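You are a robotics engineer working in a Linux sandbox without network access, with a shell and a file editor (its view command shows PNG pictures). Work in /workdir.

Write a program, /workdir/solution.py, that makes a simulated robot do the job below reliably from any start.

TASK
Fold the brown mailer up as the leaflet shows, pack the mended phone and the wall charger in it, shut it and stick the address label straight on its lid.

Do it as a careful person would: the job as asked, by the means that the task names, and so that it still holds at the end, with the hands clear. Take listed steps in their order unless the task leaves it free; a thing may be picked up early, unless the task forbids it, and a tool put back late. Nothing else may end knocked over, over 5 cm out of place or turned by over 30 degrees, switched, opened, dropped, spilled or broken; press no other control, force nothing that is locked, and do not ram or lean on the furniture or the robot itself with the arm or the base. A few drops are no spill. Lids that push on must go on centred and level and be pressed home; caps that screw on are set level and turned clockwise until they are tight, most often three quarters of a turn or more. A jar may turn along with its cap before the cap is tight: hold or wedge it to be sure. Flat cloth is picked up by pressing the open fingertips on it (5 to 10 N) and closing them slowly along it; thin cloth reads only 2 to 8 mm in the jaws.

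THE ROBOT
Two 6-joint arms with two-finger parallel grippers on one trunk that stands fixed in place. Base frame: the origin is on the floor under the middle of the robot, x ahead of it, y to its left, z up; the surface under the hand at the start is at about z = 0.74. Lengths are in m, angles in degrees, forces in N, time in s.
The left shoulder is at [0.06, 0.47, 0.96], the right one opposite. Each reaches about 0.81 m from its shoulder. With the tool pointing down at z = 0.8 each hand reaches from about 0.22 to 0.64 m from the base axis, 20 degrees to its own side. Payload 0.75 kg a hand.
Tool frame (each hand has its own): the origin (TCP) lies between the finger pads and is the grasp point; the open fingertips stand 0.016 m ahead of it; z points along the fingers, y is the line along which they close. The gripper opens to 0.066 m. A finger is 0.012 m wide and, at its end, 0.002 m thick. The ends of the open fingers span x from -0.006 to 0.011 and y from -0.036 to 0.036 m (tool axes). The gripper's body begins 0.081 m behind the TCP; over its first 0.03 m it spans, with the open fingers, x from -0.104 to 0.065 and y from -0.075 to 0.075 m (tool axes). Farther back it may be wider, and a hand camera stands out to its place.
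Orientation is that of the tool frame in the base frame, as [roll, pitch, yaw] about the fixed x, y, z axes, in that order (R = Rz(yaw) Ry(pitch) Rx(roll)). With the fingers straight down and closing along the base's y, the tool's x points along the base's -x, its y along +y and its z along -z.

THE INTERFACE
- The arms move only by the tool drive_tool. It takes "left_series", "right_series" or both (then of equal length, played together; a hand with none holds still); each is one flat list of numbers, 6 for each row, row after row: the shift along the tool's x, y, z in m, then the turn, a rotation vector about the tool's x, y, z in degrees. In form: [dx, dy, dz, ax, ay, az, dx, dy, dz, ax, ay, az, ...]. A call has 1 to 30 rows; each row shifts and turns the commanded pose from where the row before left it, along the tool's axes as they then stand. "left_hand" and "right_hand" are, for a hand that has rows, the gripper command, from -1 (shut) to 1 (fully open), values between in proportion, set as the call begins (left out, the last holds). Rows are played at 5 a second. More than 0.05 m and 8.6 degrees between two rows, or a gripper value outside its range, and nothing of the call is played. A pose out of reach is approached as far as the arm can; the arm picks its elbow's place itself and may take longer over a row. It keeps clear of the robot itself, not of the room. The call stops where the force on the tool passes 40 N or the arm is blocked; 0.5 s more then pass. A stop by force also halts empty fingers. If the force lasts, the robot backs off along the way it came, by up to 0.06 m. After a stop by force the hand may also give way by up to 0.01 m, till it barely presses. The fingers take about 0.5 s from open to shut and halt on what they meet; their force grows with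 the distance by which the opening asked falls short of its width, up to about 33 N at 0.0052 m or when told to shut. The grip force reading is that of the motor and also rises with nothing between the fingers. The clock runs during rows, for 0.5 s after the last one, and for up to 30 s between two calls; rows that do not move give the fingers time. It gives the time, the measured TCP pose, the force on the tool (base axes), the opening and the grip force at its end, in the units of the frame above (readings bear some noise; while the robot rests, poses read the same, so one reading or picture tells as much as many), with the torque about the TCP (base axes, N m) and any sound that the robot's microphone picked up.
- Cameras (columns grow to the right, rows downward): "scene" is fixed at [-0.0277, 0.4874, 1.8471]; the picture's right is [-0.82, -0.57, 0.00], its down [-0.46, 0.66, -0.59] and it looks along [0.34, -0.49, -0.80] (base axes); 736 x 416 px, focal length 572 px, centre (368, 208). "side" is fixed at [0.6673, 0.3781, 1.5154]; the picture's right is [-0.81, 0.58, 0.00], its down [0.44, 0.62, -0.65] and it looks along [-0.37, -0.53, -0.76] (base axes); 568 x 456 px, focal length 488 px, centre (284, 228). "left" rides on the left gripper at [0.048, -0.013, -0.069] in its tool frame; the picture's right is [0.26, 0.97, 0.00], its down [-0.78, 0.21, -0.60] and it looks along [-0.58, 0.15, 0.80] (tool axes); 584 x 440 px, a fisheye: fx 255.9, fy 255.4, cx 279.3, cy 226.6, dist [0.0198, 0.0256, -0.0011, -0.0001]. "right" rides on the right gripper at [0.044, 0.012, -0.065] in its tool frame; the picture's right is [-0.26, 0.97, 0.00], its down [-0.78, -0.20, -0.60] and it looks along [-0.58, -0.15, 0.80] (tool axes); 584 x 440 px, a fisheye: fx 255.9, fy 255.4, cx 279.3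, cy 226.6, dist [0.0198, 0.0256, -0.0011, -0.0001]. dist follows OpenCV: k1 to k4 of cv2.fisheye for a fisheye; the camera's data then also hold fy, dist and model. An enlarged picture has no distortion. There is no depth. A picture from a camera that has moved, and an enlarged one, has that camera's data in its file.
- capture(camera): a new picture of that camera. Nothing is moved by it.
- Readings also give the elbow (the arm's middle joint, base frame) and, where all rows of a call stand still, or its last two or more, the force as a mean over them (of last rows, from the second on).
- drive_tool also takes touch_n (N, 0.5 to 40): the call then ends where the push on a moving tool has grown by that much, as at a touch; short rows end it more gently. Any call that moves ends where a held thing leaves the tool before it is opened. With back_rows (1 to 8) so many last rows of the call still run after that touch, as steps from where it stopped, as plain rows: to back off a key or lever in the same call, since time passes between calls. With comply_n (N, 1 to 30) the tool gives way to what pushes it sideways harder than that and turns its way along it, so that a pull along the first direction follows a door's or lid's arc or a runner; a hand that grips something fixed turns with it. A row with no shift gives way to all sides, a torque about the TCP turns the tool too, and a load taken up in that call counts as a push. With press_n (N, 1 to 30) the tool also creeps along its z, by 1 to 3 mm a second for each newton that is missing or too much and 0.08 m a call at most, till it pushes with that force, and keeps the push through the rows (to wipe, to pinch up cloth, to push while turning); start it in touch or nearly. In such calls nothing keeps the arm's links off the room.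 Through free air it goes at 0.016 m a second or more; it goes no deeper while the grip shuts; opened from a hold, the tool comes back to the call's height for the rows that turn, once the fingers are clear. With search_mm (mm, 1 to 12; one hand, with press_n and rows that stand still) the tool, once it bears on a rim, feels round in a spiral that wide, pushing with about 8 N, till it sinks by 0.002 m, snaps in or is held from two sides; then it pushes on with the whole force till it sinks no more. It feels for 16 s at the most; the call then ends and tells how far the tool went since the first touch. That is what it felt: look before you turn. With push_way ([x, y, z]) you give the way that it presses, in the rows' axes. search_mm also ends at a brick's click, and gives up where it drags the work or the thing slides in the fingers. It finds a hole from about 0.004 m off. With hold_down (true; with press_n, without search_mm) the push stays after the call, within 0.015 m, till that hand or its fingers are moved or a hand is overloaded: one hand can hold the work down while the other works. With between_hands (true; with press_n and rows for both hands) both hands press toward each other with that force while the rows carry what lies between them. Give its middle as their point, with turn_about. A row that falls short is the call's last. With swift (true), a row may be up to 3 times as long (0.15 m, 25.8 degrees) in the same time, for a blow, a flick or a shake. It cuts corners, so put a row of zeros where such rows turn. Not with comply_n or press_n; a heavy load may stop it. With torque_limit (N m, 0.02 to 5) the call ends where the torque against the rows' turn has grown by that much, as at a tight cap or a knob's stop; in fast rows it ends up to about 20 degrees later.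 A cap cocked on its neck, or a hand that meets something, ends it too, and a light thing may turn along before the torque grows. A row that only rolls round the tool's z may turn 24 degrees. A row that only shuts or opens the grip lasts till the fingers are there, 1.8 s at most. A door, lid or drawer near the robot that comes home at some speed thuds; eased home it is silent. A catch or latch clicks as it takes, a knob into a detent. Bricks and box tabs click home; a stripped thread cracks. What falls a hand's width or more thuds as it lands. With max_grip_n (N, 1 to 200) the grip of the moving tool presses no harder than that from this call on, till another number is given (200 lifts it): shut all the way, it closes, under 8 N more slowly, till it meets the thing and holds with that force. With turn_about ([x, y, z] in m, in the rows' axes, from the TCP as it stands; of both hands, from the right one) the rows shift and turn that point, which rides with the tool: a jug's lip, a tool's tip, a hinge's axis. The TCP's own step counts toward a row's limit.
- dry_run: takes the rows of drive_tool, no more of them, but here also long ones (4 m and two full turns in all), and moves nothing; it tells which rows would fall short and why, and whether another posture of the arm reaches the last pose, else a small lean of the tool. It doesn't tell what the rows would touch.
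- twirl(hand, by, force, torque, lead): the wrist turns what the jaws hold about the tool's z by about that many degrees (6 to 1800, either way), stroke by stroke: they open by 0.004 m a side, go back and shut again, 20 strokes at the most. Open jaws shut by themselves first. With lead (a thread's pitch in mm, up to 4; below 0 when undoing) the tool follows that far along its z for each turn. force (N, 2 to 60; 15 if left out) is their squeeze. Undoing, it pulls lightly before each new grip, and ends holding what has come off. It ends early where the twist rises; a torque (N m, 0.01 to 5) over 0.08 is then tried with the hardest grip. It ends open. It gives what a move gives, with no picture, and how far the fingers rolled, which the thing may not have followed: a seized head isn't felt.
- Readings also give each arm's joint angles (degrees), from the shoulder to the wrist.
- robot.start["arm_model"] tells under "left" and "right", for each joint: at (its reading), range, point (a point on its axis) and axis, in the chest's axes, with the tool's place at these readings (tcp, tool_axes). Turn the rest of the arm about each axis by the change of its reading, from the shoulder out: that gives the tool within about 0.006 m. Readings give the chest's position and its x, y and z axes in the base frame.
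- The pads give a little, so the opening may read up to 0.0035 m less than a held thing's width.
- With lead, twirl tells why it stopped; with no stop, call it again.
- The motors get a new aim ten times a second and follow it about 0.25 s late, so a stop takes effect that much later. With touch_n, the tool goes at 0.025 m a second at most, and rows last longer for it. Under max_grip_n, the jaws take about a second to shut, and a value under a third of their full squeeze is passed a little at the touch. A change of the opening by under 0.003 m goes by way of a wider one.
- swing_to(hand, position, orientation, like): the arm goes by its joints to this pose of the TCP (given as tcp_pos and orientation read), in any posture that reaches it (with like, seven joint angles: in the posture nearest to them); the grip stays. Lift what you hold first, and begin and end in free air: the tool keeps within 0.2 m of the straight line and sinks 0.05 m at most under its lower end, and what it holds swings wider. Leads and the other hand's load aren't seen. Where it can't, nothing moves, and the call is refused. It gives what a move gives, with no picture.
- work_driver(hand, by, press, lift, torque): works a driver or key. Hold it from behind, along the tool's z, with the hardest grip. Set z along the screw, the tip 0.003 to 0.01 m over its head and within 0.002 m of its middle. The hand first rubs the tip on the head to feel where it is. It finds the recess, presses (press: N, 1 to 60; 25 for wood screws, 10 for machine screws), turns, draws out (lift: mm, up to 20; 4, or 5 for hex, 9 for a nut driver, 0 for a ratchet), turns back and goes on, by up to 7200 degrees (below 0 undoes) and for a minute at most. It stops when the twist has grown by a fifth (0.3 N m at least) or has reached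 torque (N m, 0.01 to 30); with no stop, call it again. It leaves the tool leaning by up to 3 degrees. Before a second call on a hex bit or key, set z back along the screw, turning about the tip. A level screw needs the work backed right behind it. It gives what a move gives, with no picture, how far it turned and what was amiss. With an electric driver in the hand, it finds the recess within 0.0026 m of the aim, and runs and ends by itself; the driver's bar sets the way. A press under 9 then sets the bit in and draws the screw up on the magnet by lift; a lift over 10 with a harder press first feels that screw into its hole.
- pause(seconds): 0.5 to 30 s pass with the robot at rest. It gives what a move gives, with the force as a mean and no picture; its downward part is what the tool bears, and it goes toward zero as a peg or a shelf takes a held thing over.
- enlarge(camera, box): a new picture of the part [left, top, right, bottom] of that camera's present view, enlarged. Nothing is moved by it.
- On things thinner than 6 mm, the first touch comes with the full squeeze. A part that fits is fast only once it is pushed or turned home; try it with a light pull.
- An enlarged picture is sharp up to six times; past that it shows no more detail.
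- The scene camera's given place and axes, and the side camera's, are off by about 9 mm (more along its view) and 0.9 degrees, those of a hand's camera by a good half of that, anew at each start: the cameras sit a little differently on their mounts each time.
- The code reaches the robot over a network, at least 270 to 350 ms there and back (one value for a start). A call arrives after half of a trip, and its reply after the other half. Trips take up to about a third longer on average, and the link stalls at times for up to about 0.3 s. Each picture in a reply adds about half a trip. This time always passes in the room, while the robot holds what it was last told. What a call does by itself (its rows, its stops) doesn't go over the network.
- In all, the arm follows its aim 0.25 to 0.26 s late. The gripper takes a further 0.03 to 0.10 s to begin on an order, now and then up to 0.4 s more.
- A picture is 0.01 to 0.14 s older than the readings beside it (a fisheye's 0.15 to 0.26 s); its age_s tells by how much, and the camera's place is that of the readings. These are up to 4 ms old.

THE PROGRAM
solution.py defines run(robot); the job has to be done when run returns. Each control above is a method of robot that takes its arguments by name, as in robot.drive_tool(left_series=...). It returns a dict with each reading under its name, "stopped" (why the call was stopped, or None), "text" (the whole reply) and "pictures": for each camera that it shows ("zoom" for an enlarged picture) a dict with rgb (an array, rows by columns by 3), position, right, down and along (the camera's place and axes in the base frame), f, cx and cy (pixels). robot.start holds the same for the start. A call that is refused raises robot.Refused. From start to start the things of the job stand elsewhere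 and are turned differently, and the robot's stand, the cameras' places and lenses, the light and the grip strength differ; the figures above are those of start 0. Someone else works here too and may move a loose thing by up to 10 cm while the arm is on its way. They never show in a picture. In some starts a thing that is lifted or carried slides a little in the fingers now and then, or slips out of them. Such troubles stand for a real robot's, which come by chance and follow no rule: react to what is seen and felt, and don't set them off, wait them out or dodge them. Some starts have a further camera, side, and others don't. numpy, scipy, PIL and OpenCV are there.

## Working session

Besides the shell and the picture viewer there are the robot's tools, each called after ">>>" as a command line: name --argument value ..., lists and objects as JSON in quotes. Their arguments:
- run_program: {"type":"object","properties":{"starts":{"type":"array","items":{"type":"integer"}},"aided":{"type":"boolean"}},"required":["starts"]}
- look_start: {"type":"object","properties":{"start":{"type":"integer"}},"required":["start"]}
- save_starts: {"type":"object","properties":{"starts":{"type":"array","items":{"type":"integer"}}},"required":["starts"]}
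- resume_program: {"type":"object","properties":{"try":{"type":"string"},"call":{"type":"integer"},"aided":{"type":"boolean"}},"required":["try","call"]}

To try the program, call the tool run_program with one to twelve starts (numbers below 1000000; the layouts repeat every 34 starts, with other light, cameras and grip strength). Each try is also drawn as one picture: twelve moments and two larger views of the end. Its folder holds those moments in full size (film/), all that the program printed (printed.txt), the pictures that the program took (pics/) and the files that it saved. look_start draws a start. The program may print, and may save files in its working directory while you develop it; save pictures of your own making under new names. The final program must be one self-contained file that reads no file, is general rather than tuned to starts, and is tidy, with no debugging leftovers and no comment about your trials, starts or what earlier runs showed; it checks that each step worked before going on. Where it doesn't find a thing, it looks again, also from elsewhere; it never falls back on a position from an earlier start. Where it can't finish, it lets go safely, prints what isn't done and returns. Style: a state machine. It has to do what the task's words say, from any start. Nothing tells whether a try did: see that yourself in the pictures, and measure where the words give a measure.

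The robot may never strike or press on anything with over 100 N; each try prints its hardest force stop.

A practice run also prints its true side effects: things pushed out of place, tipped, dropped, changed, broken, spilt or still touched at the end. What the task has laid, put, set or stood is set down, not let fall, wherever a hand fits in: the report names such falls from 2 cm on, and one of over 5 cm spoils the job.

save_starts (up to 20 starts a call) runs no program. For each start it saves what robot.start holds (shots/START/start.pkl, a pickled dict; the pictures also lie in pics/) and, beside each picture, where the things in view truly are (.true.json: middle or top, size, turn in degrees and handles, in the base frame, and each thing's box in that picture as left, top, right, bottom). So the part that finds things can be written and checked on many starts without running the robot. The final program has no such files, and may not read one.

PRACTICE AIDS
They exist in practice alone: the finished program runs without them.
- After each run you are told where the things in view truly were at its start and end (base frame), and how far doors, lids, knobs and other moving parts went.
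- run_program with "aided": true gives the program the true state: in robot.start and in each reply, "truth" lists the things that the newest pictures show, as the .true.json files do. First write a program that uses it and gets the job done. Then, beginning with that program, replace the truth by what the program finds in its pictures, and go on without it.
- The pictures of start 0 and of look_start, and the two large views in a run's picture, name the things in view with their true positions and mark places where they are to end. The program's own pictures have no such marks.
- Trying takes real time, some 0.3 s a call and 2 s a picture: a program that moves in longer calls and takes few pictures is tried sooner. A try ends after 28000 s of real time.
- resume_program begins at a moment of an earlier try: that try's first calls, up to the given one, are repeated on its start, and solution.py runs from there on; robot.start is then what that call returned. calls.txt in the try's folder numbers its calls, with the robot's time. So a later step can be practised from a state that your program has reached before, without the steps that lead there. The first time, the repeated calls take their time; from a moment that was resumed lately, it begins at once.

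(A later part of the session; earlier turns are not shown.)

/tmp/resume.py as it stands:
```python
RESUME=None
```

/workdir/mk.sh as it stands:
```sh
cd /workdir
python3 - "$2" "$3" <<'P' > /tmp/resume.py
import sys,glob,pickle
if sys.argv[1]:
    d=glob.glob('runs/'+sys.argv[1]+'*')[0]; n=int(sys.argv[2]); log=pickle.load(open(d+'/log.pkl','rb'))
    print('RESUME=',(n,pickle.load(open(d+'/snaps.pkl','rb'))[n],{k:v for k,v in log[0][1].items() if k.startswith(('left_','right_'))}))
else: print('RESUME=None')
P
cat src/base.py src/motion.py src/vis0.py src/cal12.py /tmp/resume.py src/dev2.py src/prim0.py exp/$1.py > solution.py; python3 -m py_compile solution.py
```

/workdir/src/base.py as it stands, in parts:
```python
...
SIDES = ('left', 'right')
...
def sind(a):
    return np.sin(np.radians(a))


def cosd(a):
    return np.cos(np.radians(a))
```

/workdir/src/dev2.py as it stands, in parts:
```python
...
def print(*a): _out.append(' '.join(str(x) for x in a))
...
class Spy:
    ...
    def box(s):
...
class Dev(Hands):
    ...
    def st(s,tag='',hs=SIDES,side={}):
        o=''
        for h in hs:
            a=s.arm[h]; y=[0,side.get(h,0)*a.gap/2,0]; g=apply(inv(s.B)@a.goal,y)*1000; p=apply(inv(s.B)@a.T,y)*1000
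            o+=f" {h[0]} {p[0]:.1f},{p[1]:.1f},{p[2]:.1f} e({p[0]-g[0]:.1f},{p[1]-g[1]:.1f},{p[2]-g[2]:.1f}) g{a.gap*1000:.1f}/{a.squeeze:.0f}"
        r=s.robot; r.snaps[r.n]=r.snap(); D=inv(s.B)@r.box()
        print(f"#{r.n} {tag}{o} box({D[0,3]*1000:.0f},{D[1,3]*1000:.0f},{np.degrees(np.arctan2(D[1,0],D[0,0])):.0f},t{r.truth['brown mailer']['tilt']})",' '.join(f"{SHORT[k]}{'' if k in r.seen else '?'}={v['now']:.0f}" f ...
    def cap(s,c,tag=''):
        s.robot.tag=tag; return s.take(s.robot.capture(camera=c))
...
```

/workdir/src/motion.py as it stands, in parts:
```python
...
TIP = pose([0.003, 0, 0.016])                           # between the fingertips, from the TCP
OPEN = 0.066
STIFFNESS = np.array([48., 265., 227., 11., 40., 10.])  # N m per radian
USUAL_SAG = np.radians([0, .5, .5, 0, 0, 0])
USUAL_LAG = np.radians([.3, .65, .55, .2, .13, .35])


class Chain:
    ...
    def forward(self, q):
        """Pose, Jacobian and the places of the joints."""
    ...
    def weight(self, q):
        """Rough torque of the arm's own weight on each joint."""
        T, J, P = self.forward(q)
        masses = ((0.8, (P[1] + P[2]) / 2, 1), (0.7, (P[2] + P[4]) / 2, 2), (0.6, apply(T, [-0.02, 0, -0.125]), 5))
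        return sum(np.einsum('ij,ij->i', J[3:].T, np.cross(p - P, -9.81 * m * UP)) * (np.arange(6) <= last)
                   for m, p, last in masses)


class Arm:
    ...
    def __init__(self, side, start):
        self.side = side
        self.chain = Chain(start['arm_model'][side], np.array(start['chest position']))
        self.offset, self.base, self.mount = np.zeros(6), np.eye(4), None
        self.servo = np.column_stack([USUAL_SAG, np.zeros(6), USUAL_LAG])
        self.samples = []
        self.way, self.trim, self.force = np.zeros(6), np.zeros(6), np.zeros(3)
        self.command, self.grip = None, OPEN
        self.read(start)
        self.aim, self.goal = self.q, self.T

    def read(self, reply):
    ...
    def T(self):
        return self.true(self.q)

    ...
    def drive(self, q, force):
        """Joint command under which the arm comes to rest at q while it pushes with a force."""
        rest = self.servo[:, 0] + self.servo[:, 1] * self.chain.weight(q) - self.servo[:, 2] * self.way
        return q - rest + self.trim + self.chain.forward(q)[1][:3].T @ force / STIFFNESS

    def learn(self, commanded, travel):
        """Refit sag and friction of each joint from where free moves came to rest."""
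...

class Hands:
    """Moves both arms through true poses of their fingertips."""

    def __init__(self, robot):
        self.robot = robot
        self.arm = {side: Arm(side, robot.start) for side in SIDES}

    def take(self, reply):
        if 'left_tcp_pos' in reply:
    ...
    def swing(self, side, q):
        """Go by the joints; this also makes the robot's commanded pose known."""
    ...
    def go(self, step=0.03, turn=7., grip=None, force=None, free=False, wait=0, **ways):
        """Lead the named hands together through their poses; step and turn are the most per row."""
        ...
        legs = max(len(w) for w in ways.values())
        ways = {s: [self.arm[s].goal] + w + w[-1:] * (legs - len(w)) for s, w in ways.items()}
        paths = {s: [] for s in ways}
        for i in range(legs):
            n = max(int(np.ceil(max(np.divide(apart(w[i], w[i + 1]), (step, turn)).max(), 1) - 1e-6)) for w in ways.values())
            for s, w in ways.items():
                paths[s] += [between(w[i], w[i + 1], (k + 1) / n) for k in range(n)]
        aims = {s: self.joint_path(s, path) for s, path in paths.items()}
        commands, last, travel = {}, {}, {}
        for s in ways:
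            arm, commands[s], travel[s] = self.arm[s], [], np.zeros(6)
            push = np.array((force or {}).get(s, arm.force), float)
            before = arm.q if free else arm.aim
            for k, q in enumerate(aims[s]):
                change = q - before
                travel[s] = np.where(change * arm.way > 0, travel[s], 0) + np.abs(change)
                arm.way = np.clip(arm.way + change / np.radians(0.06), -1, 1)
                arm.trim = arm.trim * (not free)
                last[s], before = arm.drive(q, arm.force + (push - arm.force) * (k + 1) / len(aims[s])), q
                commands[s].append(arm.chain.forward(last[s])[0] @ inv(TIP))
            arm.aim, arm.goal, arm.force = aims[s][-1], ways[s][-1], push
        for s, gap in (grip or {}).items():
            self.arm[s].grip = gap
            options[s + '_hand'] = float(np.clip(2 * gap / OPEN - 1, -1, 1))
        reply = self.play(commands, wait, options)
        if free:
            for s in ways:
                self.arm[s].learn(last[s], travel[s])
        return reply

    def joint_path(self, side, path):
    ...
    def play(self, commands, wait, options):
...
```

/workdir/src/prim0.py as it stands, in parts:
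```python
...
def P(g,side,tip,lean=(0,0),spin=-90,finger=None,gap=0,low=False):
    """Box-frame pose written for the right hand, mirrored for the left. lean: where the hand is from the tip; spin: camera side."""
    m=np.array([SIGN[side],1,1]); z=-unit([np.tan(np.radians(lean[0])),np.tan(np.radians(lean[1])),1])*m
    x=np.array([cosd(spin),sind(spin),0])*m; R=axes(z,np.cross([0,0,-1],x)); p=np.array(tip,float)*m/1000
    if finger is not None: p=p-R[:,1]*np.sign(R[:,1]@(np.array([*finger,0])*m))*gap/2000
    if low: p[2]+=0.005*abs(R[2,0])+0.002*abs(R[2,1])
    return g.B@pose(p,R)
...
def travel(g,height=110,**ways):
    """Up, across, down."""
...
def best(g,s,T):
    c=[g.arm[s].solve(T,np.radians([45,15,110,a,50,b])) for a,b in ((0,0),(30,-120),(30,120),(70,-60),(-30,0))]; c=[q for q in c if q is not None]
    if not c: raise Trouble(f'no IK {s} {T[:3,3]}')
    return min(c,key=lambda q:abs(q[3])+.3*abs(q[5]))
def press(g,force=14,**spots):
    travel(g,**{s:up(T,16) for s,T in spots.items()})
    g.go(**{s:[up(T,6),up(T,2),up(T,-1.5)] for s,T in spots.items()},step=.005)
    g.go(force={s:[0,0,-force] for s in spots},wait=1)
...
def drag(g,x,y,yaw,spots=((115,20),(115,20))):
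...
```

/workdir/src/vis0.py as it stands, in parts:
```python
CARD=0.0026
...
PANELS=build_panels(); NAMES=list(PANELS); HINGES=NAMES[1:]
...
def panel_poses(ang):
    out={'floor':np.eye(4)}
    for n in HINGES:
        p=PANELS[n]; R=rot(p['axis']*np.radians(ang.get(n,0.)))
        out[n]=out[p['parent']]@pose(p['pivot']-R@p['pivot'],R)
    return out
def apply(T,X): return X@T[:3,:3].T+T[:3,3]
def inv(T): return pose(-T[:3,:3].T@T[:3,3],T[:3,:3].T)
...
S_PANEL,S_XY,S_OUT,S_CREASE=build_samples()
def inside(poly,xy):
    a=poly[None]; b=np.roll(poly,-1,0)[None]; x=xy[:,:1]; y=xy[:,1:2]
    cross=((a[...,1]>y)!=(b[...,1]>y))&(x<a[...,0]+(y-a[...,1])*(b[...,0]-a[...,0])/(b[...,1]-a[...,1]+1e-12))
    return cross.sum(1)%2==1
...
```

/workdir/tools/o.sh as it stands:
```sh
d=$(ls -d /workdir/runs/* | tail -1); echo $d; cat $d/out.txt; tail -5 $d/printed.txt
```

View /workdir/runs/003_start8/pics/001_zoom.png

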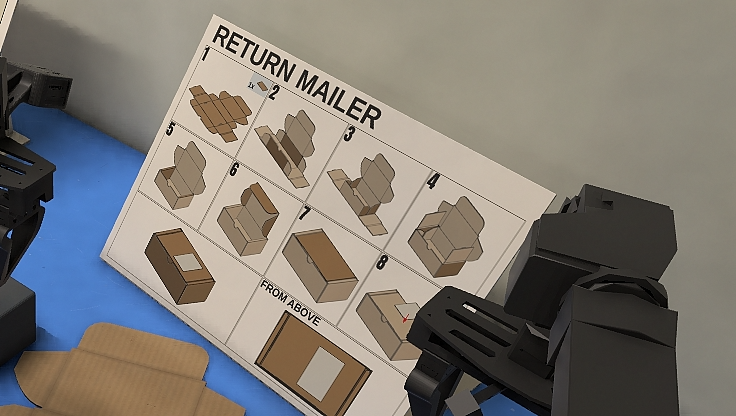

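```bash
cd /workdir; python3 - <<'P'
s=open('src/motion.py').read()
s=s.replace('''STIFFNESS = np.array([48., 265., 227., 11., 40., 10.])  # N m per radian
USUAL_SAG = np.radians([0, .5, .5, 0, 0, 0])
USUAL_LAG = np.radians([.3, .65, .55, .2, .13, .35])
''','''GIVE = 1 / np.array([48., 265., 227., 11., 40., 10.])   # radians per N m of outer load
SAG = np.radians([0, .2, .19, 1.2, .5, 2])              # radians per N m of the arm's weight
LAG = np.radians([.27, .1, .15, .14, .17, .3])          # by friction
LOAD_LAG = np.radians([0, .115, .125, 0, 0, 0])         # by friction, per N m
''')
s=s.replace('''        self.servo = np.column_stack([USUAL_SAG, np.zeros(6), USUAL_LAG])
        self.samples = []
''','')
a=s.index("        rest = self.servo[:, 0]"); b=s.index("class Hands")
s=s[:a]+'''        weight, load = self.chain.weight(q), -self.chain.forward(q)[1][:3].T @ force
        return q - SAG * weight - GIVE * load + self.way * (LAG + LOAD_LAG * np.abs(weight)) + self.trim


'''+s[b:]
s=s.replace('''        commands, last, travel = {}, {}, {}
        for s in ways:
            arm, commands[s], travel[s] = self.arm[s], [], np.zeros(6)
''','''        commands = {s: [] for s in ways}
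        for s in ways:
            arm = self.arm[s]
''')
s=s.replace('''                change = q - before
                travel[s] = np.where(change * arm.way > 0, travel[s], 0) + np.abs(change)
                arm.way = np.clip(arm.way + change / np.radians(0.06), -1, 1)
                arm.trim = arm.trim * (not free)
                last[s], before = arm.drive(q, arm.force + (push - arm.force) * (k + 1) / len(aims[s])), q
                commands[s].append(arm.chain.forward(last[s])[0] @ inv(TIP))
''','''                arm.way = np.clip(arm.way + (q - before) / np.radians(0.06), -1, 1)
                arm.trim = arm.trim * (not free)
                driven, before = arm.drive(q, arm.force + (push - arm.force) * (k + 1) / len(aims[s])), q
                commands[s].append(arm.chain.forward(driven)[0] @ inv(TIP))
''')
s=s.replace('''        reply = self.play(commands, wait, options)
        if free:
            for s in ways:
                self.arm[s].learn(last[s], travel[s])
        return reply
''','''        return self.play(commands, wait, options)
''')
open('src/motion.py','w').write(s)
P
cat > src/shape.py <<'P'

# ---------------------------------------------------------------- the gripper's shape

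def block(x, y, back):
    return [(-1, 0, 0, -x[0]), (1, 0, 0, x[1]), (0, -1, 0, -y[0]), (0, 1, 0, y[1]), (0, 0, 1, -back[0]), (0, 0, -1, back[1])]


def solid(planes):
    planes = np.array(planes, float)
    return planes / np.linalg.norm(planes[:, :3], axis=1)[:, None] * [1, 1, 1, 0.001]


FINGER = solid(block((-23, 30), (0, 27), (0, 87)) + [(0, 1, .47, 2), (1, 0, .35, 5), (-1, 0, .35, 5)])
PALM_BLOCKS = [((-23, 30), (-77, 77), (87, 110)), ((-116, -68), (-24, 24), (107, 150)), ((33, 60), (-35, 35), (82, 110)),
               ((-70, 36), (-36, 36), (110, 240))]
PALM = [solid(block(*b)) for b in PALM_BLOCKS]


def lattice(*spans, step):
    """Points on the faces of a block."""
    lines = [np.linspace(a, b, int(np.ceil((b - a) / step)) + 1) for a, b in spans]
    X = np.stack(np.meshgrid(*lines), -1).reshape(-1, 3)
    return X[((X == X.min(0)) | (X == X.max(0))).any(1)]


PALM_POINTS = np.vstack([lattice(*b, step=20) for b in PALM_BLOCKS]) * [.001, .001, -.001]
FINGER_POINTS = np.array([(x * min(5 + .35 * d, 26), y * min(2 + .47 * d, 27), -d)
                          for d in (15, 30, 45, 60, 75) for x in (-1, 1) for y in (0, 1)]) / 1000


def hand_points(T, gap):
    finger = FINGER_POINTS + [0, gap / 2, 0]
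    return apply(T, np.vstack([finger, finger * [1, -1, 1], PALM_POINTS]))


def hand_distance(T, gap, X, fingers=True):
    """Roughly how far each point is from a gripper at pose T."""
    L = apply(inv(T), X)
    parts = [(L, part) for part in PALM]
    if fingers:
        parts.append((np.column_stack([L[:, 0], np.abs(L[:, 1]) - gap / 2, L[:, 2]]), FINGER))
    return np.min([(Y @ part[:, :3].T - part[:, 3]).max(1) for Y, part in parts], axis=0)
P
cat >> src/vis0.py <<'P'
def build_fill(step=0.008):
    out={}
    for n in NAMES:
        poly=PANELS[n]['poly']; lo,hi=poly.min(0),poly.max(0)
        G=np.stack(np.meshgrid(*[np.arange(a+step/2,b,step) for a,b in zip(lo,hi)]),-1).reshape(-1,2)
        xy=np.vstack([G[inside(poly,G)],S_XY[S_PANEL==NAMES.index(n)][::2]]); out[n]=np.column_stack([xy,np.full(len(xy),CARD/2)])
    return out
FILL=build_fill()
def card_points(B,ang,names=NAMES):
    Ts=panel_poses(ang); return np.vstack([apply(B@Ts[n],FILL[n]) for n in names])
P
sed -i 's#src/motion.py src/vis0.py#src/motion.py src/shape.py src/vis0.py#' mk.sh
cat runs/015_start12/out.txt; cat runs/014_start12/out.txt | tail -30
```

```text
#11 pressed l -115.4,19.7,2.5 e(-0.4,-0.3,-0.1) g0.0/26 r 115.5,17.9,2.1 e(0.5,-2.1,-0.6) g0.2/25 box(0,0,0,t0) 
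#13 dragged l -115.1,17.7,3.0 e(-0.1,-2.3,0.4) g0.0/25 r 115.7,21.5,2.2 e(0.7,1.5,-0.4) g0.2/26 box(4,1,2,t0) 
#13 settled l -115.1,17.7,3.0 e(-0.1,-2.3,0.4) g0.0/25 r 115.7,21.5,2.2 e(0.7,1.5,-0.4) g0.2/26 box(4,1,2,t0) 
#13 settled l -115.1,17.7,3.0 e(-0.1,-2.3,0.4) g0.0/25 r 115.7,21.5,2.2 e(0.7,1.5,-0.4) g0.2/26 box(4,1,2,t0) 
box [ 0.3364 -0.0134] -88.39773638216715
#21 hold l -48.3,-14.5,2.6 e(1.7,0.5,-0.2) g0.0/26 r 111.6,18.8,28.2 e(-1.3,1.8,0.9) g0.2/26 box(-0,-0,0,t0) 
#25 above r 81.5,224.9,14.3 e(2.5,-2.6,-3.5) g66.0/0 box(-0,-0,0,t0) 
#28 down r 77.8,229.3,1.6 e(-1.1,1.9,1.7) g65.9/0 box(-0,-0,0,t0) 
#29 closed r 67.6,232.0,3.7 e(1.4,5.2,1.8) g40.1/0 box(-1,0,1,t0) 
#30 carry 3 r 67.3,227.2,2.8 e(2.2,-0.1,-7.9) g40.1/0 box(-1,0,1,t0) 
#31 carry 8 r 64.4,223.9,16.7 e(-0.6,-1.9,-9.3) g40.1/0 box(-1,0,1,t0) 
#32 carry 15 r 64.2,219.7,38.1 e(-0.8,-1.8,-8.9) g40.1/0 box(-1,0,1,t0) 
#33 carry 30 r 64.3,203.4,82.1 e(-0.7,-0.5,-7.4) g40.1/0 box(-1,0,1,t0) 
#34 carry 50 r 62.8,164.5,132.0 e(-2.3,-0.1,-4.3) g40.1/0 box(-1,0,1,t0) 
#35 carry 70 r 62.4,111.8,162.7 e(-2.7,0.1,-4.2) g40.1/0 box(-1,0,1,t0) 
#36 carry 85 r 61.8,67.5,175.3 e(-3.3,0.7,-1.5) g40.1/0 box(-1,0,1,t0) 
#39 released r 75.4,67.7,173.3 e(-2.6,0.1,-1.4) g66.3/0 box(-1,0,1,t0) 
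#40  l -48.4,-14.4,2.6 e(1.6,0.6,-0.2) g0.0/26 r 42.6,66.0,178.4 e(-2.6,0.2,-1.6) g66.3/0 box(-1,0,1,t0) 
right hand would fall short: row 2 (row 2: the arm would meet the robot's body; short by 0.153 m and 0.0 degrees; no clear posture reaches the last pose from here)
0.066 v t8 (233.0, ["the arm would meet the robot's body"])
0.066 v t8 lean (233.0, ["the arm would meet the robot's body"])
0.066 v t20 (268.0, ['joint 6 at its end (1 is at the shoulder)'])
0.066 yaw30 (230.0, ["the arm would meet the robot's body"])
0.066 u camfront (330, ['joint 6 at its end (1 is at the shoulder)'])
0.066 u camback (233.0, ["the arm would meet the robot's body"])
0.066 v t8 z20 (214.0, ["the arm would meet the robot's body"])
0.066 v t8 z50 (205.0, ["the arm would meet the robot's body"])
0.04 v t8 (246.0, ["the arm would meet the robot's body"])
0.04 v t8 lean (246.0, ["the arm would meet the robot's body"])
[0, 1, 0] [0, 1, 0] 10 (108.0, ['the arm would meet the other arm']) [ 53.  26.  94.   7.  53. -41.] [ 34.   2. 119.  10.  53. 118.]
[0, -1, 0] [0, 1, 0] 10 TypeError("unsupported operand type(s) for -: 'NoneType' and 'float'")
[0, 1, 0] [0, -1, 0] 10 TypeError("unsupported operand type(s) for -: 'NoneType' and 'float'")
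[0, 1, 0] [0, -1, 0] 25 (28.0, ['the arm would meet the other arm']) [ 48.  23. 105.  27.  37. -62.] [ 26.   0. 126.  31.  48. -83.]
[-1, 0, 0] [-1, 0, 0] 10 (28.0, ['the arm would meet the other arm']) [52. 26. 95.  8. 52. 47.] [ 33.   2. 119.  10.  54.  27.]
[-1, 0, 0] [-1, 0, 0] 25 (5.0, '') [ 48.  23. 105.  28.  37.  27.] [ 26.   0. 125.  31.  48.   6.]
```

```bash
cd /workdir; cat > exp/f2.py <<'P'
def main(g,robot):
    for s in SIDES: g.swing(s,best(g,s,P(g,s,[150,20,130],(20,-10))))
    g.go(grip={'left':0,'right':.066})
    drag(g,.30,-.03,-90,((115,20),(115,20))) if 0 else None
    press(g,18,left=P(g,'left',[40,0,2.6],(25,-10),low=True)); g.st('hold')
    s='right'; S={s:-1}; r=176
    travel(g,right=P(g,s,[80,228,25],(20,-20),-90,(1,0),66))
    for lu,F,dz in ((25,2,-1.5),(25,1,-1.5),(25,3,-3),(12,2,-1.5),(38,2,-1.5),(25,2,0),(25,2,-3)):
        print('---',lu,F,dz)
        H=lambda u,w,dz=0: P(g,s,[u,51.5+r*cosd(w),r*sind(w)+dz],(lu,-20),-90,(1,0),66,True)
        g.go(right=H(77,0,14),free=True); 
        g.go(right=[H(77,0,5),H(77,0,2),H(77,0,dz)],step=.005); g.st('down',[s],S)
        f=-g.B[:3,0]*F
        g.go(right=H(71,0,dz),force={s:f},step=.002,wait=1); g.st('push',[s],S)
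        for w in (3,9):
            g.go(right=H(71,w),step=.004); g.st('carry',[s],S)
        g.go(right=H(85,9),force={s:[0,0,0]}); g.B=robot.box()
P
sh mk.sh f2
```

```text
(no output)
```

>>> run_program --starts '[12]' --aided true

```text
start 12: the program ran to its end; ended at 77 s after 51 calls; force stops 0; side effects: rp mailer is still touched; picture: runs/017_start12/film.png
truly, at the start (base frame, m): brown mailer middle [0.332, -0.066, 0.741], turned -85.0 degrees; mended phone middle [0.288, -0.341, 0.748], turned -37.0 degrees; brown mailer inside top [0.336, -0.066, 0.743], turned -85.0 degrees; wall charger middle [0.555, -0.262, 0.749], turned -54.0 degrees; address label middle [0.515, 0.187, 0.815], turned -56.0 degrees; brown mailer left outer wall middle [0.321, 0.051, 0.741], turned to -0.0 degrees (shut 90.0, open 0.0); brown mailer left wall top middle [0.318, 0.084, 0.741], turned to -0.0 degrees (shut 90.0, open 0.0); brown mailer left back ear middle [0.401, 0.048, 0.741], turned to 0.0 degrees (shut 90.0, open 0.0); brown mailer left inner wall middle [0.315, 0.116, 0.741], turned to -0.0 degrees (shut 90.0, open 0.0); brown mailer left front ear middle [0.243, 0.034, 0.741], turned to -0.0 degrees (shut 90.0, open 0.0); brown mailer left lid wing middle [0.483, 0.046, 0.741], turned to 0.0 degrees (shut 90.0, open 0.0); brown mailer back wall middle [0.412, -0.059, 0.741], turned to -0.0 degrees (shut 90.0, open 0.0); brown mailer front wall middle [0.251, -0.073, 0.741], turned to 0.0 degrees (shut 90.0, open 0.0); brown mailer right inner wall middle [0.348, -0.248, 0.741], turned to -0.0 degrees (shut 90.0, open 0.0); brown mailer right wall top middle [0.345, -0.217, 0.741], turned to -0.0 degrees (shut 90.0,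 open 0.0); brown mailer right outer wall middle [0.342, -0.184, 0.741], turned to -0.0 degrees (shut 90.0, open 0.0)
truly, at the end (base frame, m): brown mailer middle [0.334, -0.062, 0.741], turned -81.0 degrees; mended phone middle [0.288, -0.341, 0.748], turned -37.0 degrees; brown mailer inside top [0.338, -0.061, 0.743], turned -81.0 degrees; wall charger middle [0.555, -0.262, 0.749], turned -54.0 degrees; address label middle [0.515, 0.187, 0.815], turned -56.0 degrees; brown mailer left outer wall middle [0.315, 0.055, 0.742], turned to 0.6 degrees (shut 90.0, open 0.0); brown mailer right lid wing middle [0.508, -0.133, 0.742], turned to -0.0 degrees (shut 90.0, open 0.0); brown mailer tuck flap middle [0.567, -0.023, 0.742], turned to 0.1 degrees (shut 90.0, open 0.0); brown mailer back wall middle [0.414, -0.049, 0.741], turned to 0.0 degrees (shut 90.0, open 0.0); brown mailer front wall middle [0.254, -0.075, 0.742], turned to 0.1 degrees (shut 90.0, open 0.0); brown mailer left back ear middle [0.395, 0.057, 0.742], turned to 0.0 degrees (shut 90.0, open 0.0); brown mailer left front ear middle [0.238, 0.031, 0.742], turned to 0.0 degrees (shut 90.0, open 0.0); brown mailer lid middle [0.492, -0.036, 0.742], turned to 0.3 degrees (shut 90.0, open 0.0); brown mailer left wall top middle [0.309, 0.087, 0.742], turned to -0.0 degrees (shut 90.0, open 0.0); brown mailer left inner wall middle [0.304, 0.119, 0.742], turned to -0.0 degrees (shut 90.0, open 0.0); brown mailer right back ear middle [0.43, -0.155, 0.742], turned to 0.0 degrees (shut 90.0, open 0.0)
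truly, parts that move: brown mailer left outer wall turns from 90 (shut) to 0 (open) degrees: -0 at the start, -0 to 0.9 on the way, 0.6 at the end; brown mailer left wall top turns from 90 (shut) to 0 (open) degrees: -0 at the start, -0 to -0 on the way, -0 at the end; brown mailer left back ear turns from 90 (shut) to 0 (open) degrees: 0 at the start, 0 to 0 on the way, 0 at the end; brown mailer left inner wall turns from 90 (shut) to 0 (open) degrees: -0 at the start, -0 to -0 on the way, -0 at the end; brown mailer left front ear turns from 90 (shut) to 0 (open) degrees: -0 at the start, -0 to -0 on the way, 0 at the end; brown mailer left lid wing turns from 90 (shut) to 0 (open) degrees: 0 at the start, 0 to 0 on the way, 0 at the end; brown mailer back wall turns from 90 (shut) to 0 (open) degrees: -0 at the start, -0 to 3 on the way, 0 at the end; brown mailer front wall turns from 90 (shut) to 0 (open) degrees: 0 at the start, 0 to 0.1 on the way, 0.1 at the end
```

```bash
cd /workdir; sh tools/o.sh
```

```text
/workdir/runs/017_start12
#7 hold l -39.7,-0.5,2.2 e(0.3,-0.5,-0.6) g0.0/26 r 148.2,20.8,133.5 e(-1.8,0.8,3.5) g66.0/0 box(-0,-1,0,t0) outerL=1
--- 25 2 -1.5
#11 down r 79.6,226.7,2.1 e(2.6,-0.8,1.1) g66.0/0 box(-1,-1,0,t0) outerL=1
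#12 push r 67.5,227.4,1.9 e(-3.5,-0.1,0.9) g66.0/0 box(-1,-0,0,t0) outerL=1
#13 carry r 55.6,218.4,13.4 e(-15.4,-8.9,1.7) g66.0/0 box(-1,-0,0,t0) outerL=1
#14 carry r 56.1,217.3,32.2 e(-14.9,-8.0,2.2) g66.0/0 box(-1,-0,0,t0) outerL=1
--- 25 1 -1.5
#17 down r 74.8,228.1,2.1 e(-2.2,0.6,1.1) g66.0/0 box(0,0,-0,t0) outerL=1
#18 push r 71.4,227.6,2.0 e(0.4,0.1,1.0) g66.0/0 box(0,0,-0,t0) outerL=1
#19 carry r 63.2,222.6,13.0 e(-7.8,-4.7,1.3) g66.0/0 box(-0,0,0,t0) outerL=1
#20 carry r 64.0,220.1,30.6 e(-7.0,-5.2,0.6) g66.0/0 box(-0,0,0,t0) outerL=1
--- 25 3 -3
#23 down r 74.0,226.5,2.2 e(-3.0,-1.0,2.8) g66.0/0 box(0,0,0,t0) outerL=1
#24 push r 69.4,228.1,2.0 e(-1.6,0.6,2.6) g66.0/0 box(-0,0,0,t0) outerL=1
#25 carry r 67.2,226.5,14.4 e(-3.8,-0.8,2.7) g66.0/0 box(-1,1,1,t0) outerL=1 back=3 lid=2
#26 carry r 45.8,212.3,32.3 e(-25.2,-13.1,2.3) g66.0/0 box(-1,1,1,t0) outerL=1
--- 12 2 -1.5
#29 down r 73.8,225.6,1.9 e(-3.2,-1.9,1.3) g66.0/0 box(0,0,0,t0) outerL=1
#30 push r 70.4,227.0,1.5 e(-0.6,-0.5,1.0) g66.0/0 box(-0,0,0,t0) outerL=1
#31 carry r 69.2,225.7,10.1 e(-1.8,-1.6,-1.2) g66.0/0 box(-0,0,0,t0) outerL=1 back=2 lid=1
#32 carry r 53.4,216.0,31.5 e(-17.6,-9.3,1.9) g66.0/0 box(-0,0,0,t0) outerL=1
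--- 38 2 -1.5
#35 down r 78.6,228.9,2.5 e(1.7,1.4,1.2) g65.9/0 box(0,0,-0,t0) outerL=1
#36 push r 67.6,227.8,3.5 e(-3.4,0.3,2.2) g66.0/0 box(-0,1,1,t0) 
#37 carry r 53.5,217.3,14.7 e(-17.5,-10.0,2.6) g66.0/0 box(-0,1,1,t0) 
#38 carry r 53.5,216.6,32.2 e(-17.5,-8.7,1.8) g66.0/0 box(-0,1,1,t0) 
--- 25 2 0
#41 down r 75.7,225.9,2.1 e(-1.3,-1.6,-0.4) g66.0/0 box(0,0,0,t0) 
#42 push r 69.3,226.7,2.0 e(-1.7,-0.8,-0.5) g66.0/0 box(-0,0,0,t0) 
#43 carry r 68.0,224.9,11.1 e(-3.0,-2.3,-0.6) g66.0/0 box(-0,1,1,t0) lid=1
#44 carry r 54.1,217.2,31.3 e(-16.9,-8.1,1.3) g66.0/0 box(-0,1,1,t0) 
--- 25 2 -3
#47 down r 73.9,227.2,2.1 e(-3.1,-0.3,2.6) g66.0/0 box(0,0,-0,t0) 
#48 push r 70.3,228.8,2.0 e(-0.7,1.3,2.6) g66.0/0 box(0,0,-0,t0) 
#49 carry r 70.2,226.5,10.5 e(-0.8,-0.7,-1.2) g66.0/0 box(-0,0,0,t0) back=2 lid=1
#50 carry r 53.3,216.1,30.9 e(-17.7,-9.2,0.9) g66.0/0 box(-0,0,1,t0) 
```

```bash
cd /workdir; for e in e7 e8; do echo "== $e"; cat exp/$e.py; done; for r in 010 011 012; do echo "== $r"; cut -c1-190 runs/${r}_start12/out.txt | head -42; done
```

```text
== e7
def main(g,robot):
    B=g.B; rng=np.random.default_rng(1)
    L=lambda p: at(B,p,[.5,.2,-1],[0,1,0])
    Rr=lambda p,gap,t: at(B,p,[-sind(t),0,-cosd(t)],[-1,0,0],-gap/2)
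    g.sync('left',L([-90,30,150])); g.sync('right',Rr([235,22,150],66,8))
    for k in range(4):
        g.go(left=L(np.array([-90,40,110])+rng.uniform(-40,40,3)),right=Rr(np.array([210,40,110])+rng.uniform(-40,40,3),66,rng.uniform(0,40)),free=True,grip={'left':0})
    S={'right':-1}; R=['right']
    g.go(left=L([-40,0,20]),right=Rr([215,22,15],66,8),free=True); g.cap('scene')
    g.go(left=L([-40,0,8]),right=Rr([215,22,6],66,8),step=.005)
    g.go(left=L([-40,0,2]),right=Rr([215,22,-2],66,8),step=.003)
    g.go(force={'left':[0,0,-12]},wait=1); g.st('press',side=S)
    g.go(grip={'right':.040},wait=2); g.st('close',R,side=S)
    g.go(right=Rr([201,22,8],40,8),step=.004); g.st('lift',R,side=S)
    for t in (20,32,45):
        g.go(right=Rr([201,22,8],40,t),turn=4); g.st('tilt',R,side=S)
    g.cap('right','tilted')
    for u,z in ((195,10),(188,12),(180,15),(170,22),(155,32),(135,42),(115,48),(95,50),(80,50)):
        g.go(right=Rr([u,22,z],40,45),step=.005); g.st('arc',R,side=S)
        if z in (15,42): g.cap('right','arc')
    g.zoom('side',[100,0,50],200,'up')
    g.go(right=Rr([240,22,130],40,45)); g.st('off',['right'],S); g.zoom('side',[100,0,50],200,'off')
    g.take(robot.pause(seconds=4)); g.st('wait',['right'],S)
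    if robot.ang()['outerR']+robot.ang()['innerR']>8: return
    # option 2: low wedge from the start
    t=48; g.go(right=Rr([216,22,15],66,t),grip={'right':.066},free=True); g.go(right=Rr([213,22,5],66,t),step=.004); g.go(right=Rr([211,22,0],66,t),step=.003); g.st('down',R,S)
    for u,z in ((205,0),(200,0),(195,1),(192,4),(188,8),(180,14),(170,22),(155,32)):
        g.go(right=Rr([u,22,z],66,t),step=.004); g.st('arc',R,side=S)
== e8
def main(g,robot):
    g.cap('scene'); g.B=B=robot.box(); R=['right']
    Rr=lambda p,t=40: at(B,p,[-sind(t),0,-cosd(t)],[-1,0,0])
    def arc(a,r=42,t=40): return Rr([154+r*cosd(a)+3*sind(a),0,1.3+r*sind(a)-3*cosd(a)],t)
    g.go(right=[Rr([235,0,70]),Rr([205,0,30])],grip={'right':0},free=True); g.st('start',R)
    a0=50
    for a,hold in ((90,0),(110,0),(110,8),(130,0),(150,0),(172,0),(172,8)):
        g.go(right=[arc(x) for x in np.linspace(a0,a,6)],step=.012); g.st('to %d'%a,R)
        if hold: g.take(robot.pause(seconds=hold)); g.st('held',R)
        a0=max(40,a-70); g.go(right=[arc(x) for x in np.linspace(a,a0,6)],step=.015); g.st('  rest',R)
    for i in range(3): g.take(robot.pause(seconds=10)); g.st('wait',R)
    g.zoom('side',[100,0,50],200,'off')
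== 010
#3 free l -90.2,76.4,75.9 e(-1.1,0.3,-5.6) g0.3/26 r 246.1,23.5,99.9 e(0.2,-1.5,-4.0) g66.0/0 box(-0,0,-0,t0) 
#4 free l -97.4,41.6,71.6 e(-0.1,-2.4,-0.6) g0.3/26 r 231.3,45.0,98.2 e(1.1,1.9,1.8) g66.0/0 box(-0,0,-0,t0) 
#5 free l -107.4,36.7,80.3 e(-1.6,0.4,-0.4) g0.3/26 r 202.5,15.5,91.0 e(0.3,-0.8,0.1) g66.0/0 box(-0,0,-0,t0) 
#6 free l -108.5,37.5,145.5 e(-0.9,-1.3,-2.9) g0.3/26 r 248.9,57.5,115.5 e(1.9,-0.5,2.2) g66.0/0 box(-0,0,-0,t0) 
#7 free l -117.6,78.1,111.6 e(-0.4,0.5,0.3) g0.3/25 r 177.4,47.7,131.8 e(-1.8,-2.2,-0.3) g66.0/0 box(-0,0,-0,t0) 
#8 free l -57.1,0.9,111.4 e(-0.5,-2.2,-0.9) g0.3/25 r 205.8,4.8,122.4 e(-1.0,-0.2,1.0) g66.0/0 box(0,0,-0,t0) 
[[ 0.03  0.54  0.4  -0.06  0.27 -0.07]
 [ 0.    0.1   0.   -0.02  0.04  0.  ]
 [ 0.15  0.65  0.56  0.17  0.21  0.41]]
[[ 0.01  0.73  0.42 -0.16  0.17  0.06]
 [ 0.    0.03  0.03  0.03  0.    0.  ]
 [ 0.32  0.56  0.49  0.17 -0.02  0.48]]
#10 near l -41.3,1.5,20.5 e(-1.3,1.5,0.5) g0.3/25 r 212.8,21.9,18.2 e(-2.2,-0.1,3.2) g66.0/0 box(0,0,-0,t0) 
#11 low l -39.1,0.5,9.4 e(0.9,0.5,1.4) g0.3/26 r 212.9,23.0,6.4 e(-2.1,1.0,0.4) g66.0/0 box(0,0,-0,t0) 
#12 fix l -40.1,-1.3,6.3 e(-0.1,-1.3,-1.7) g0.3/26 r 215.7,22.8,6.3 e(0.7,0.8,0.3) g66.0/0 box(0,0,-0,t0) 
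#13 fix l -40.8,-0.8,6.4 e(-0.8,-0.8,-1.6) g0.3/25 r 216.1,19.5,4.4 e(1.1,-2.5,-1.6) g66.0/0 box(0,0,-0,t0) 
#14 fix l -39.8,-0.2,7.3 e(0.2,-0.2,-0.7) g0.3/26 r 214.1,23.7,6.9 e(-0.9,1.7,0.9) g66.0/0 box(0,0,-0,t0) 
#15 down l -38.5,0.2,4.4 e(1.5,0.2,2.4) g0.3/26 r 213.3,25.5,0.0 e(-1.7,3.5,2.0) g66.0/0 box(1,0,0,t0) 
#16 press l -38.7,0.1,3.8 e(1.3,0.1,1.8) g0.3/26 r 213.4,25.4,-0.2 e(-1.6,3.4,1.8) g66.0/0 box(0,0,0,t0) 
#17 close l -38.8,0.1,3.8 e(1.2,0.1,1.8) g0.3/26 r 210.3,25.2,-0.7 e(-0.8,3.2,0.7) g58.1/1 box(0,0,0,t0) 
#18 close l -38.8,0.1,3.6 e(1.2,0.1,1.6) g0.3/25 r 209.8,25.2,-1.0 e(1.4,3.2,0.1) g52.6/1 box(-0,0,0,t0) 
#19 close l -39.2,0.1,3.6 e(0.8,0.1,1.6) g0.3/26 r 209.1,25.6,-0.8 e(3.6,3.6,-0.1) g46.9/1 box(-1,0,0,t0) 
#20 close l -39.9,0.4,3.7 e(0.1,0.4,1.7) g0.3/26 r 208.0,26.4,-0.7 e(5.6,4.4,-0.5) g40.5/2 box(-2,1,0,t0) 
#22 arc r 208.2,25.8,1.8 e(6.1,3.8,-0.2) g40.1/1 box(-2,1,0,t0) outerR=1
#23 arc r 208.1,25.6,4.2 e(6.9,3.6,-0.8) g40.1/1 box(-2,1,0,t0) outerR=2
#24 arc r 207.6,25.4,8.4 e(7.4,3.4,-1.6) g40.0/2 box(-2,1,0,t0) innerR=1 topR=2 outerR=3
#26 arc r 206.5,25.5,16.2 e(9.4,3.5,-1.7) g40.1/2 box(-2,1,0,t0) innerR=4 topR=5 outerR=4
#27 arc r 203.6,25.4,26.2 e(11.3,3.4,-1.7) g40.4/2 box(-2,1,0,t0) innerR=9 topR=10 outerR=4
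#28 arc r 181.8,22.2,38.8 e(-0.1,0.2,-1.3) g39.5/0 box(-2,1,0,t0) innerR=-1 topR=-1 outerR=1
#29 arc r 167.5,22.0,50.8 e(0.6,-0.0,-1.2) g39.5/0 box(-2,1,0,t0) innerR=-1 topR=-1 outerR=1
#31 arc r 147.9,22.3,58.3 e(1.0,0.3,-1.7) g39.5/0 box(-2,1,0,t0) innerR=-1 topR=-1 outerR=1
#32 arc r 122.3,21.2,64.2 e(0.4,-0.8,-0.8) g39.5/0 box(-2,1,0,t0) innerR=-1 topR=-1 outerR=1
#33 arc r 97.5,21.4,63.2 e(0.6,-0.6,-1.9) g39.5/0 box(-2,1,0,t0) innerR=-1 topR=-1 outerR=1
#35 off r 238.9,22.9,130.1 e(-0.9,0.9,0.1) g39.5/0 box(-2,1,0,t0) innerR=-1 topR=-1 outerR=1
#37 wait r 239.6,21.8,130.6 e(-0.2,-0.2,0.5) g39.5/0 box(-2,1,0,t0) innerR=-1 topR=-1 outerR=1
#38 wait r 239.9,21.5,130.7 e(0.2,-0.5,0.6) g39.5/0 box(-2,1,0,t0) innerR=-1 topR=-1 outerR=1
== 011
#11 press l -37.3,1.8,3.7 e(2.7,1.8,1.7) g0.1/26 r 213.8,18.7,-1.1 e(-1.2,-3.3,0.9) g66.0/0 box(1,0,0,t0) 
#12 close r 209.4,20.1,-1.1 e(6.9,-1.9,-0.8) g40.7/3 box(-0,1,1,t0) 
#13 lift r 209.2,20.2,4.2 e(7.9,-1.8,-3.7) g40.7/2 box(-0,1,1,t0) outerR=2
#14 tilt r 208.3,23.3,5.4 e(7.0,1.3,-2.5) g40.6/2 box(-1,1,1,t0) innerR=1 topR=1 outerR=2
#15 tilt r 208.1,24.7,7.0 e(6.9,2.7,-0.9) g40.6/2 box(-1,2,1,t0) innerR=1 topR=2 outerR=2
#16 tilt r 207.9,25.5,6.1 e(6.8,3.5,-1.8) g40.4/2 box(-1,2,1,t0) innerR=1 topR=2 outerR=2
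#18 arc r 207.2,28.4,7.7 e(11.9,6.4,-2.0) g40.7/2 box(-2,3,2,t0) innerR=2 topR=2 outerR=2
#19 arc r 205.9,32.1,9.4 e(17.5,10.1,-2.1) g41.2/4 box(-2,4,3,t0) innerR=5 topR=5
#20 arc r 203.8,36.4,13.1 e(23.5,14.4,-1.5) g41.1/4 box(-3,5,4,t0) innerR=7 topR=6
#22 arc r 200.0,40.4,21.6 e(29.5,18.4,0.1) g41.5/5 box(-4,6,5,t0) innerR=12 topR=10
#23 arc r 183.5,44.1,41.8 e(28.4,22.1,9.9) g40.2/1 box(-5,8,6,t0) innerR=48 topR=1
#24 arc r 137.5,29.2,46.7 e(2.4,7.2,4.8) g40.2/0 box(-5,8,6,t0) innerR=92 topR=10 outerR=2
#26 arc r 117.2,27.1,50.1 e(2.1,5.1,2.2) g40.2/1 box(-5,8,6,t0) innerR=108 topR=10 outerR=12
#27 arc r 93.7,22.8,50.0 e(-1.4,0.8,0.0) g40.2/0 box(-5,8,6,t0) innerR=65
#28 arc r 78.9,22.9,50.1 e(-1.1,0.9,0.1) g40.2/0 box(-5,8,6,t0) innerR=60
#30 off r 240.6,24.0,129.7 e(0.5,2.0,-0.2) g40.2/0 box(-5,8,6,t0) innerR=60
#32 wait r 241.1,24.4,131.0 e(1.0,2.4,1.0) g40.2/0 box(-5,8,5,t0) innerR=59
== 012
#34 start r 202.5,3.3,31.5 e(-2.5,3.3,1.5) g0.1/26 box(0,-0,0,t0) innerR=59
#35 to 90 r 157.5,3.1,43.9 e(0.5,3.1,0.6) g0.1/26 box(0,-0,0,t0) innerR=81 topR=4 outerR=3
#36   rest r 188.0,0.7,25.7 e(-0.1,0.7,-0.3) g0.1/25 box(0,-0,0,t0) innerR=59 topR=1 outerR=1
#37 to 110 r 143.5,3.1,42.4 e(1.0,3.1,0.6) g0.1/26 box(0,-0,0,t0) innerR=98 topR=6 outerR=4
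#38   rest r 188.0,2.3,26.7 e(-0.1,2.3,0.7) g0.1/26 box(1,-0,0,t0) innerR=59 topR=1 outerR=1
#39 to 110 r 143.3,3.7,42.5 e(0.9,3.7,0.7) g0.1/25 box(1,-0,0,t0) innerR=98 topR=6 outerR=5
#40 held r 142.5,4.5,42.6 e(0.0,4.5,0.8) g0.1/25 box(1,-0,0,t0) innerR=100 topR=6 outerR=5
#41   rest r 188.5,1.6,24.8 e(0.3,1.6,-1.2) g0.1/26 box(1,-0,-0,t0) innerR=59 topR=1 outerR=1
#42 to 130 r 131.1,3.1,35.9 e(1.8,3.1,0.5) g0.1/26 box(1,-0,-0,t0) innerR=117 topR=8 outerR=4
#43   rest r 178.0,0.9,34.6 e(0.4,0.9,-1.6) g0.1/26 box(1,-0,-0,t0) innerR=62 topR=1 outerR=1
#44 to 150 r 121.1,3.8,25.3 e(2.0,3.8,0.4) g0.1/26 box(1,-0,-0,t0) innerR=138 topR=9 outerR=3
#45   rest r 165.3,0.2,40.0 e(1.1,0.2,-2.1) g0.1/26 box(1,-0,-0,t0) innerR=76 topR=2
#46 to 172 r 114.2,4.0,11.6 e(1.4,4.0,1.5) g0.1/26 box(1,-0,-0,t0) innerR=155 topR=14
#47   rest r 150.2,0.8,41.0 e(2.0,0.8,-2.0) g0.1/26 box(1,-0,-0,t0) innerR=96 topR=2
#48 to 172 r 113.8,2.7,11.8 e(1.0,2.7,1.7) g0.1/26 box(1,-0,-0,t0) innerR=155 topR=14
#49 held r 112.8,3.3,11.0 e(-0.0,3.3,0.9) g0.1/26 box(1,-0,-0,t0) innerR=154 topR=16
#50   rest r 150.2,-0.6,40.9 e(2.0,-0.6,-2.1) g0.1/26 box(1,-0,-0,t0) innerR=94 topR=5
#51 wait r 151.0,-1.2,41.3 e(2.8,-1.2,-1.7) g0.1/25 box(1,-0,-0,t0) innerR=93 topR=5
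#52 wait r 151.1,-1.1,42.2 e(2.9,-1.1,-0.8) g0.1/26 box(1,-0,0,t0) innerR=93 topR=5
#53 wait r 151.1,-1.0,42.7 e(2.9,-1.0,-0.3) g0.1/26 box(1,-0,0,t0) innerR=93 topR=5
```

```bash
cd /workdir; cat > exp/f2.py <<'P'
def main(g,robot):
    g.cap('scene'); g.B=robot.box()
    s='right'; S={s:-1}; r=171
    travel(g,right=P(g,s,[80,222,25],(25,0),-90,(1,0),66))
    for lu,lv,F,dz in ((25,0,2,-1.5),(25,0,1,-1.5),(25,0,3,-3),(17,0,2,-1.5),(38,0,2,-1.5),(25,-6,2,-1.5),(25,0,2,0)):
        print('---',lu,lv,F,dz)
        H=lambda u,w,dz=0: P(g,s,[u,51.5+r*cosd(w),r*sind(w)+dz],(lu,lv),-90,(1,0),66,True)
        g.go(right=H(78,0,14),free=True); 
        g.go(right=[H(78,0,5),H(78,0,2),H(78,0,dz)],step=.005); g.st('down',[s],S)
        f=-g.B[:3,0]*F
        g.go(right=H(71,0,dz),force={s:f},step=.002,wait=1); g.st('push',[s],S)
        for w in (3,9):
            g.go(right=H(71,w),step=.004); g.st('carry',[s],S)
        if lv==0 and F==2 and dz: g.cap('right','%d'%lu)
        g.go(right=H(85,9),force={s:[0,0,0]}); g.B=robot.box()
P
sh mk.sh f2 017 7
```

```text
(no output)
```

>>> resume_program --try "runs/017_start12" --call 7 --aided true

```text
start 12: the program ran to its end; ended at 37 s after 18 calls; force stops 0; side effects: rp mailer is still touched; picture: runs/018_start12/film.png
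truly, at the start (base frame, m): brown mailer middle [0.332, -0.066, 0.741], turned -85.0 degrees; mended phone middle [0.288, -0.341, 0.748], turned -37.0 degrees; brown mailer inside top [0.336, -0.066, 0.743], turned -85.0 degrees; wall charger middle [0.555, -0.262, 0.749], turned -54.0 degrees; address label middle [0.515, 0.187, 0.815], turned -56.0 degrees; brown mailer left outer wall middle [0.321, 0.051, 0.741], turned to -0.0 degrees (shut 90.0, open 0.0); brown mailer left wall top middle [0.318, 0.084, 0.741], turned to -0.0 degrees (shut 90.0, open 0.0); brown mailer left back ear middle [0.401, 0.048, 0.741], turned to 0.0 degrees (shut 90.0, open 0.0); brown mailer left inner wall middle [0.315, 0.116, 0.741], turned to -0.0 degrees (shut 90.0, open 0.0); brown mailer left front ear middle [0.243, 0.034, 0.741], turned to -0.0 degrees (shut 90.0, open 0.0); brown mailer left lid wing middle [0.483, 0.046, 0.741], turned to 0.0 degrees (shut 90.0, open 0.0); brown mailer back wall middle [0.412, -0.059, 0.741], turned to -0.0 degrees (shut 90.0, open 0.0); brown mailer front wall middle [0.251, -0.073, 0.741], turned to 0.0 degrees (shut 90.0, open 0.0); brown mailer right inner wall middle [0.348, -0.248, 0.741], turned to -0.0 degrees (shut 90.0, open 0.0); brown mailer right wall top middle [0.345, -0.217, 0.741], turned to -0.0 degrees (shut 90.0, open 0.0); brown mailer right outer wall middle [0.342, -0.184, 0.741], turned to -0.0 degrees (shut 90.0, open 0.0)
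truly, at the end (base frame, m): brown mailer middle [0.331, -0.064, 0.741], turned -84.0 degrees; mended phone middle [0.288, -0.341, 0.748], turned -37.0 degrees; brown mailer inside top [0.335, -0.063, 0.743], turned -84.0 degrees; wall charger middle [0.555, -0.262, 0.749], turned -54.0 degrees; address label middle [0.515, 0.187, 0.815], turned -56.0 degrees; brown mailer tuck flap middle [0.566, -0.04, 0.743], turned to 0.0 degrees (shut 90.0, open 0.0); brown mailer left outer wall middle [0.319, 0.054, 0.742], turned to 0.7 degrees (shut 90.0, open 0.0); brown mailer right lid wing middle [0.501, -0.145, 0.742], turned to 0.0 degrees (shut 90.0, open 0.0); brown mailer lid middle [0.491, -0.047, 0.742], turned to 0.6 degrees (shut 90.0, open 0.0); brown mailer back wall middle [0.412, -0.055, 0.742], turned to 0.0 degrees (shut 90.0, open 0.0); brown mailer front wall middle [0.251, -0.072, 0.742], turned to 0.2 degrees (shut 90.0, open 0.0); brown mailer left back ear middle [0.399, 0.051, 0.742], turned to 0.0 degrees (shut 90.0, open 0.0); brown mailer left front ear middle [0.241, 0.035, 0.742], turned to 0.0 degrees (shut 90.0, open 0.0); brown mailer left wall top middle [0.316, 0.086, 0.742], turned to -0.0 degrees (shut 90.0, open 0.0); brown mailer left inner wall middle [0.312, 0.118, 0.743], turned to -0.0 degrees (shut 90.0, open 0.0); brown mailer right back ear middle [0.421, -0.162, 0.742], turned to 0.0 degrees (shut 90.0, open 0.0)
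truly, parts that move: brown mailer left outer wall turns from 90 (shut) to 0 (open) degrees: -0 at the start, -0 to 0.7 on the way, 0.7 at the end; brown mailer left wall top turns from 90 (shut) to 0 (open) degrees: -0 at the start, -0 to -0 on the way, -0 at the end; brown mailer left back ear turns from 90 (shut) to 0 (open) degrees: 0 at the start, 0 to 0 on the way, 0 at the end; brown mailer left inner wall turns from 90 (shut) to 0 (open) degrees: -0 at the start, -0 to -0 on the way, -0 at the end; brown mailer left front ear turns from 90 (shut) to 0 (open) degrees: -0 at the start, -0 to -0 on the way, 0 at the end; brown mailer left lid wing turns from 90 (shut) to 0 (open) degrees: 0 at the start, 0 to 0 on the way, 0 at the end; brown mailer back wall turns from 90 (shut) to 0 (open) degrees: -0 at the start, -0 to 0.1 on the way, 0 at the end; brown mailer front wall turns from 90 (shut) to 0 (open) degrees: 0 at the start, 0 to 0.2 on the way, 0.2 at the end
```

```bash
cd /workdir; sh tools/o.sh
```

```text
/workdir/runs/018_start12
--- 25 0 2 -1.5
#12 down r 78.1,222.8,0.2 e(0.1,0.3,0.9) g66.0/0 box(-0,-0,-0,t0) outerL=1
#13 push r 67.5,222.0,0.2 e(-3.5,-0.5,0.9) g66.0/0 box(-1,0,1,t0) outerL=1
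#14 carry r 52.2,212.0,12.4 e(-18.8,-10.3,2.6) g66.0/0 box(-1,0,1,t0) outerL=1
#15 carry r 51.9,210.5,31.1 e(-19.1,-9.9,3.5) g66.0/0 box(-1,0,1,t0) outerL=1
--- 25 0 1 -1.5
#19 down r 76.1,222.0,0.4 e(-1.9,-0.5,1.0) g66.0/0 box(0,0,-0,t0) outerL=1
#20 push r 70.8,221.4,0.2 e(-0.2,-1.1,0.9) g66.0/0 box(0,0,-0,t0) outerL=1
#21 carry r 62.4,216.5,11.8 e(-8.6,-5.7,2.0) g66.0/0 box(-0,0,0,t0) outerL=1
#22 carry r 62.8,215.1,29.0 e(-8.2,-5.3,1.4) g66.0/0 box(-0,0,0,t0) outerL=1
--- 25 0 3 -3
#25 down r 75.9,223.8,0.2 e(-2.1,1.3,2.4) g66.0/0 box(0,0,-0,t0) outerL=1
Traceback (most recent call last):
  File "solution.py", line 542, in run
    try: main(g,robot)
         ~~~~^^^^^^^^^
  File "solution.py", line 600, in main
    g.go(right=H(71,0,dz),force={s:f},step=.002,wait=1); g.st('push',[s],S)
    ~~~~^^^^^^^^^^^^^^^^^^^^^^^^^^^^^^^^^^^^^^^^^^^^^^^
  File "solution.py", line 221, in go
    aims = {s: self.joint_path(s, path) for s, path in paths.items()}
               ~~~~~~~~~~~~~~~^^^^^^^^^
  File "solution.py", line 243, in joint_path
    raise Trouble(f'the {side} hand cannot reach {np.round(T[:3, 3], 3)}')
<run_path>.Trouble: the right hand cannot reach [ 0.557 -0.081  0.752]
```

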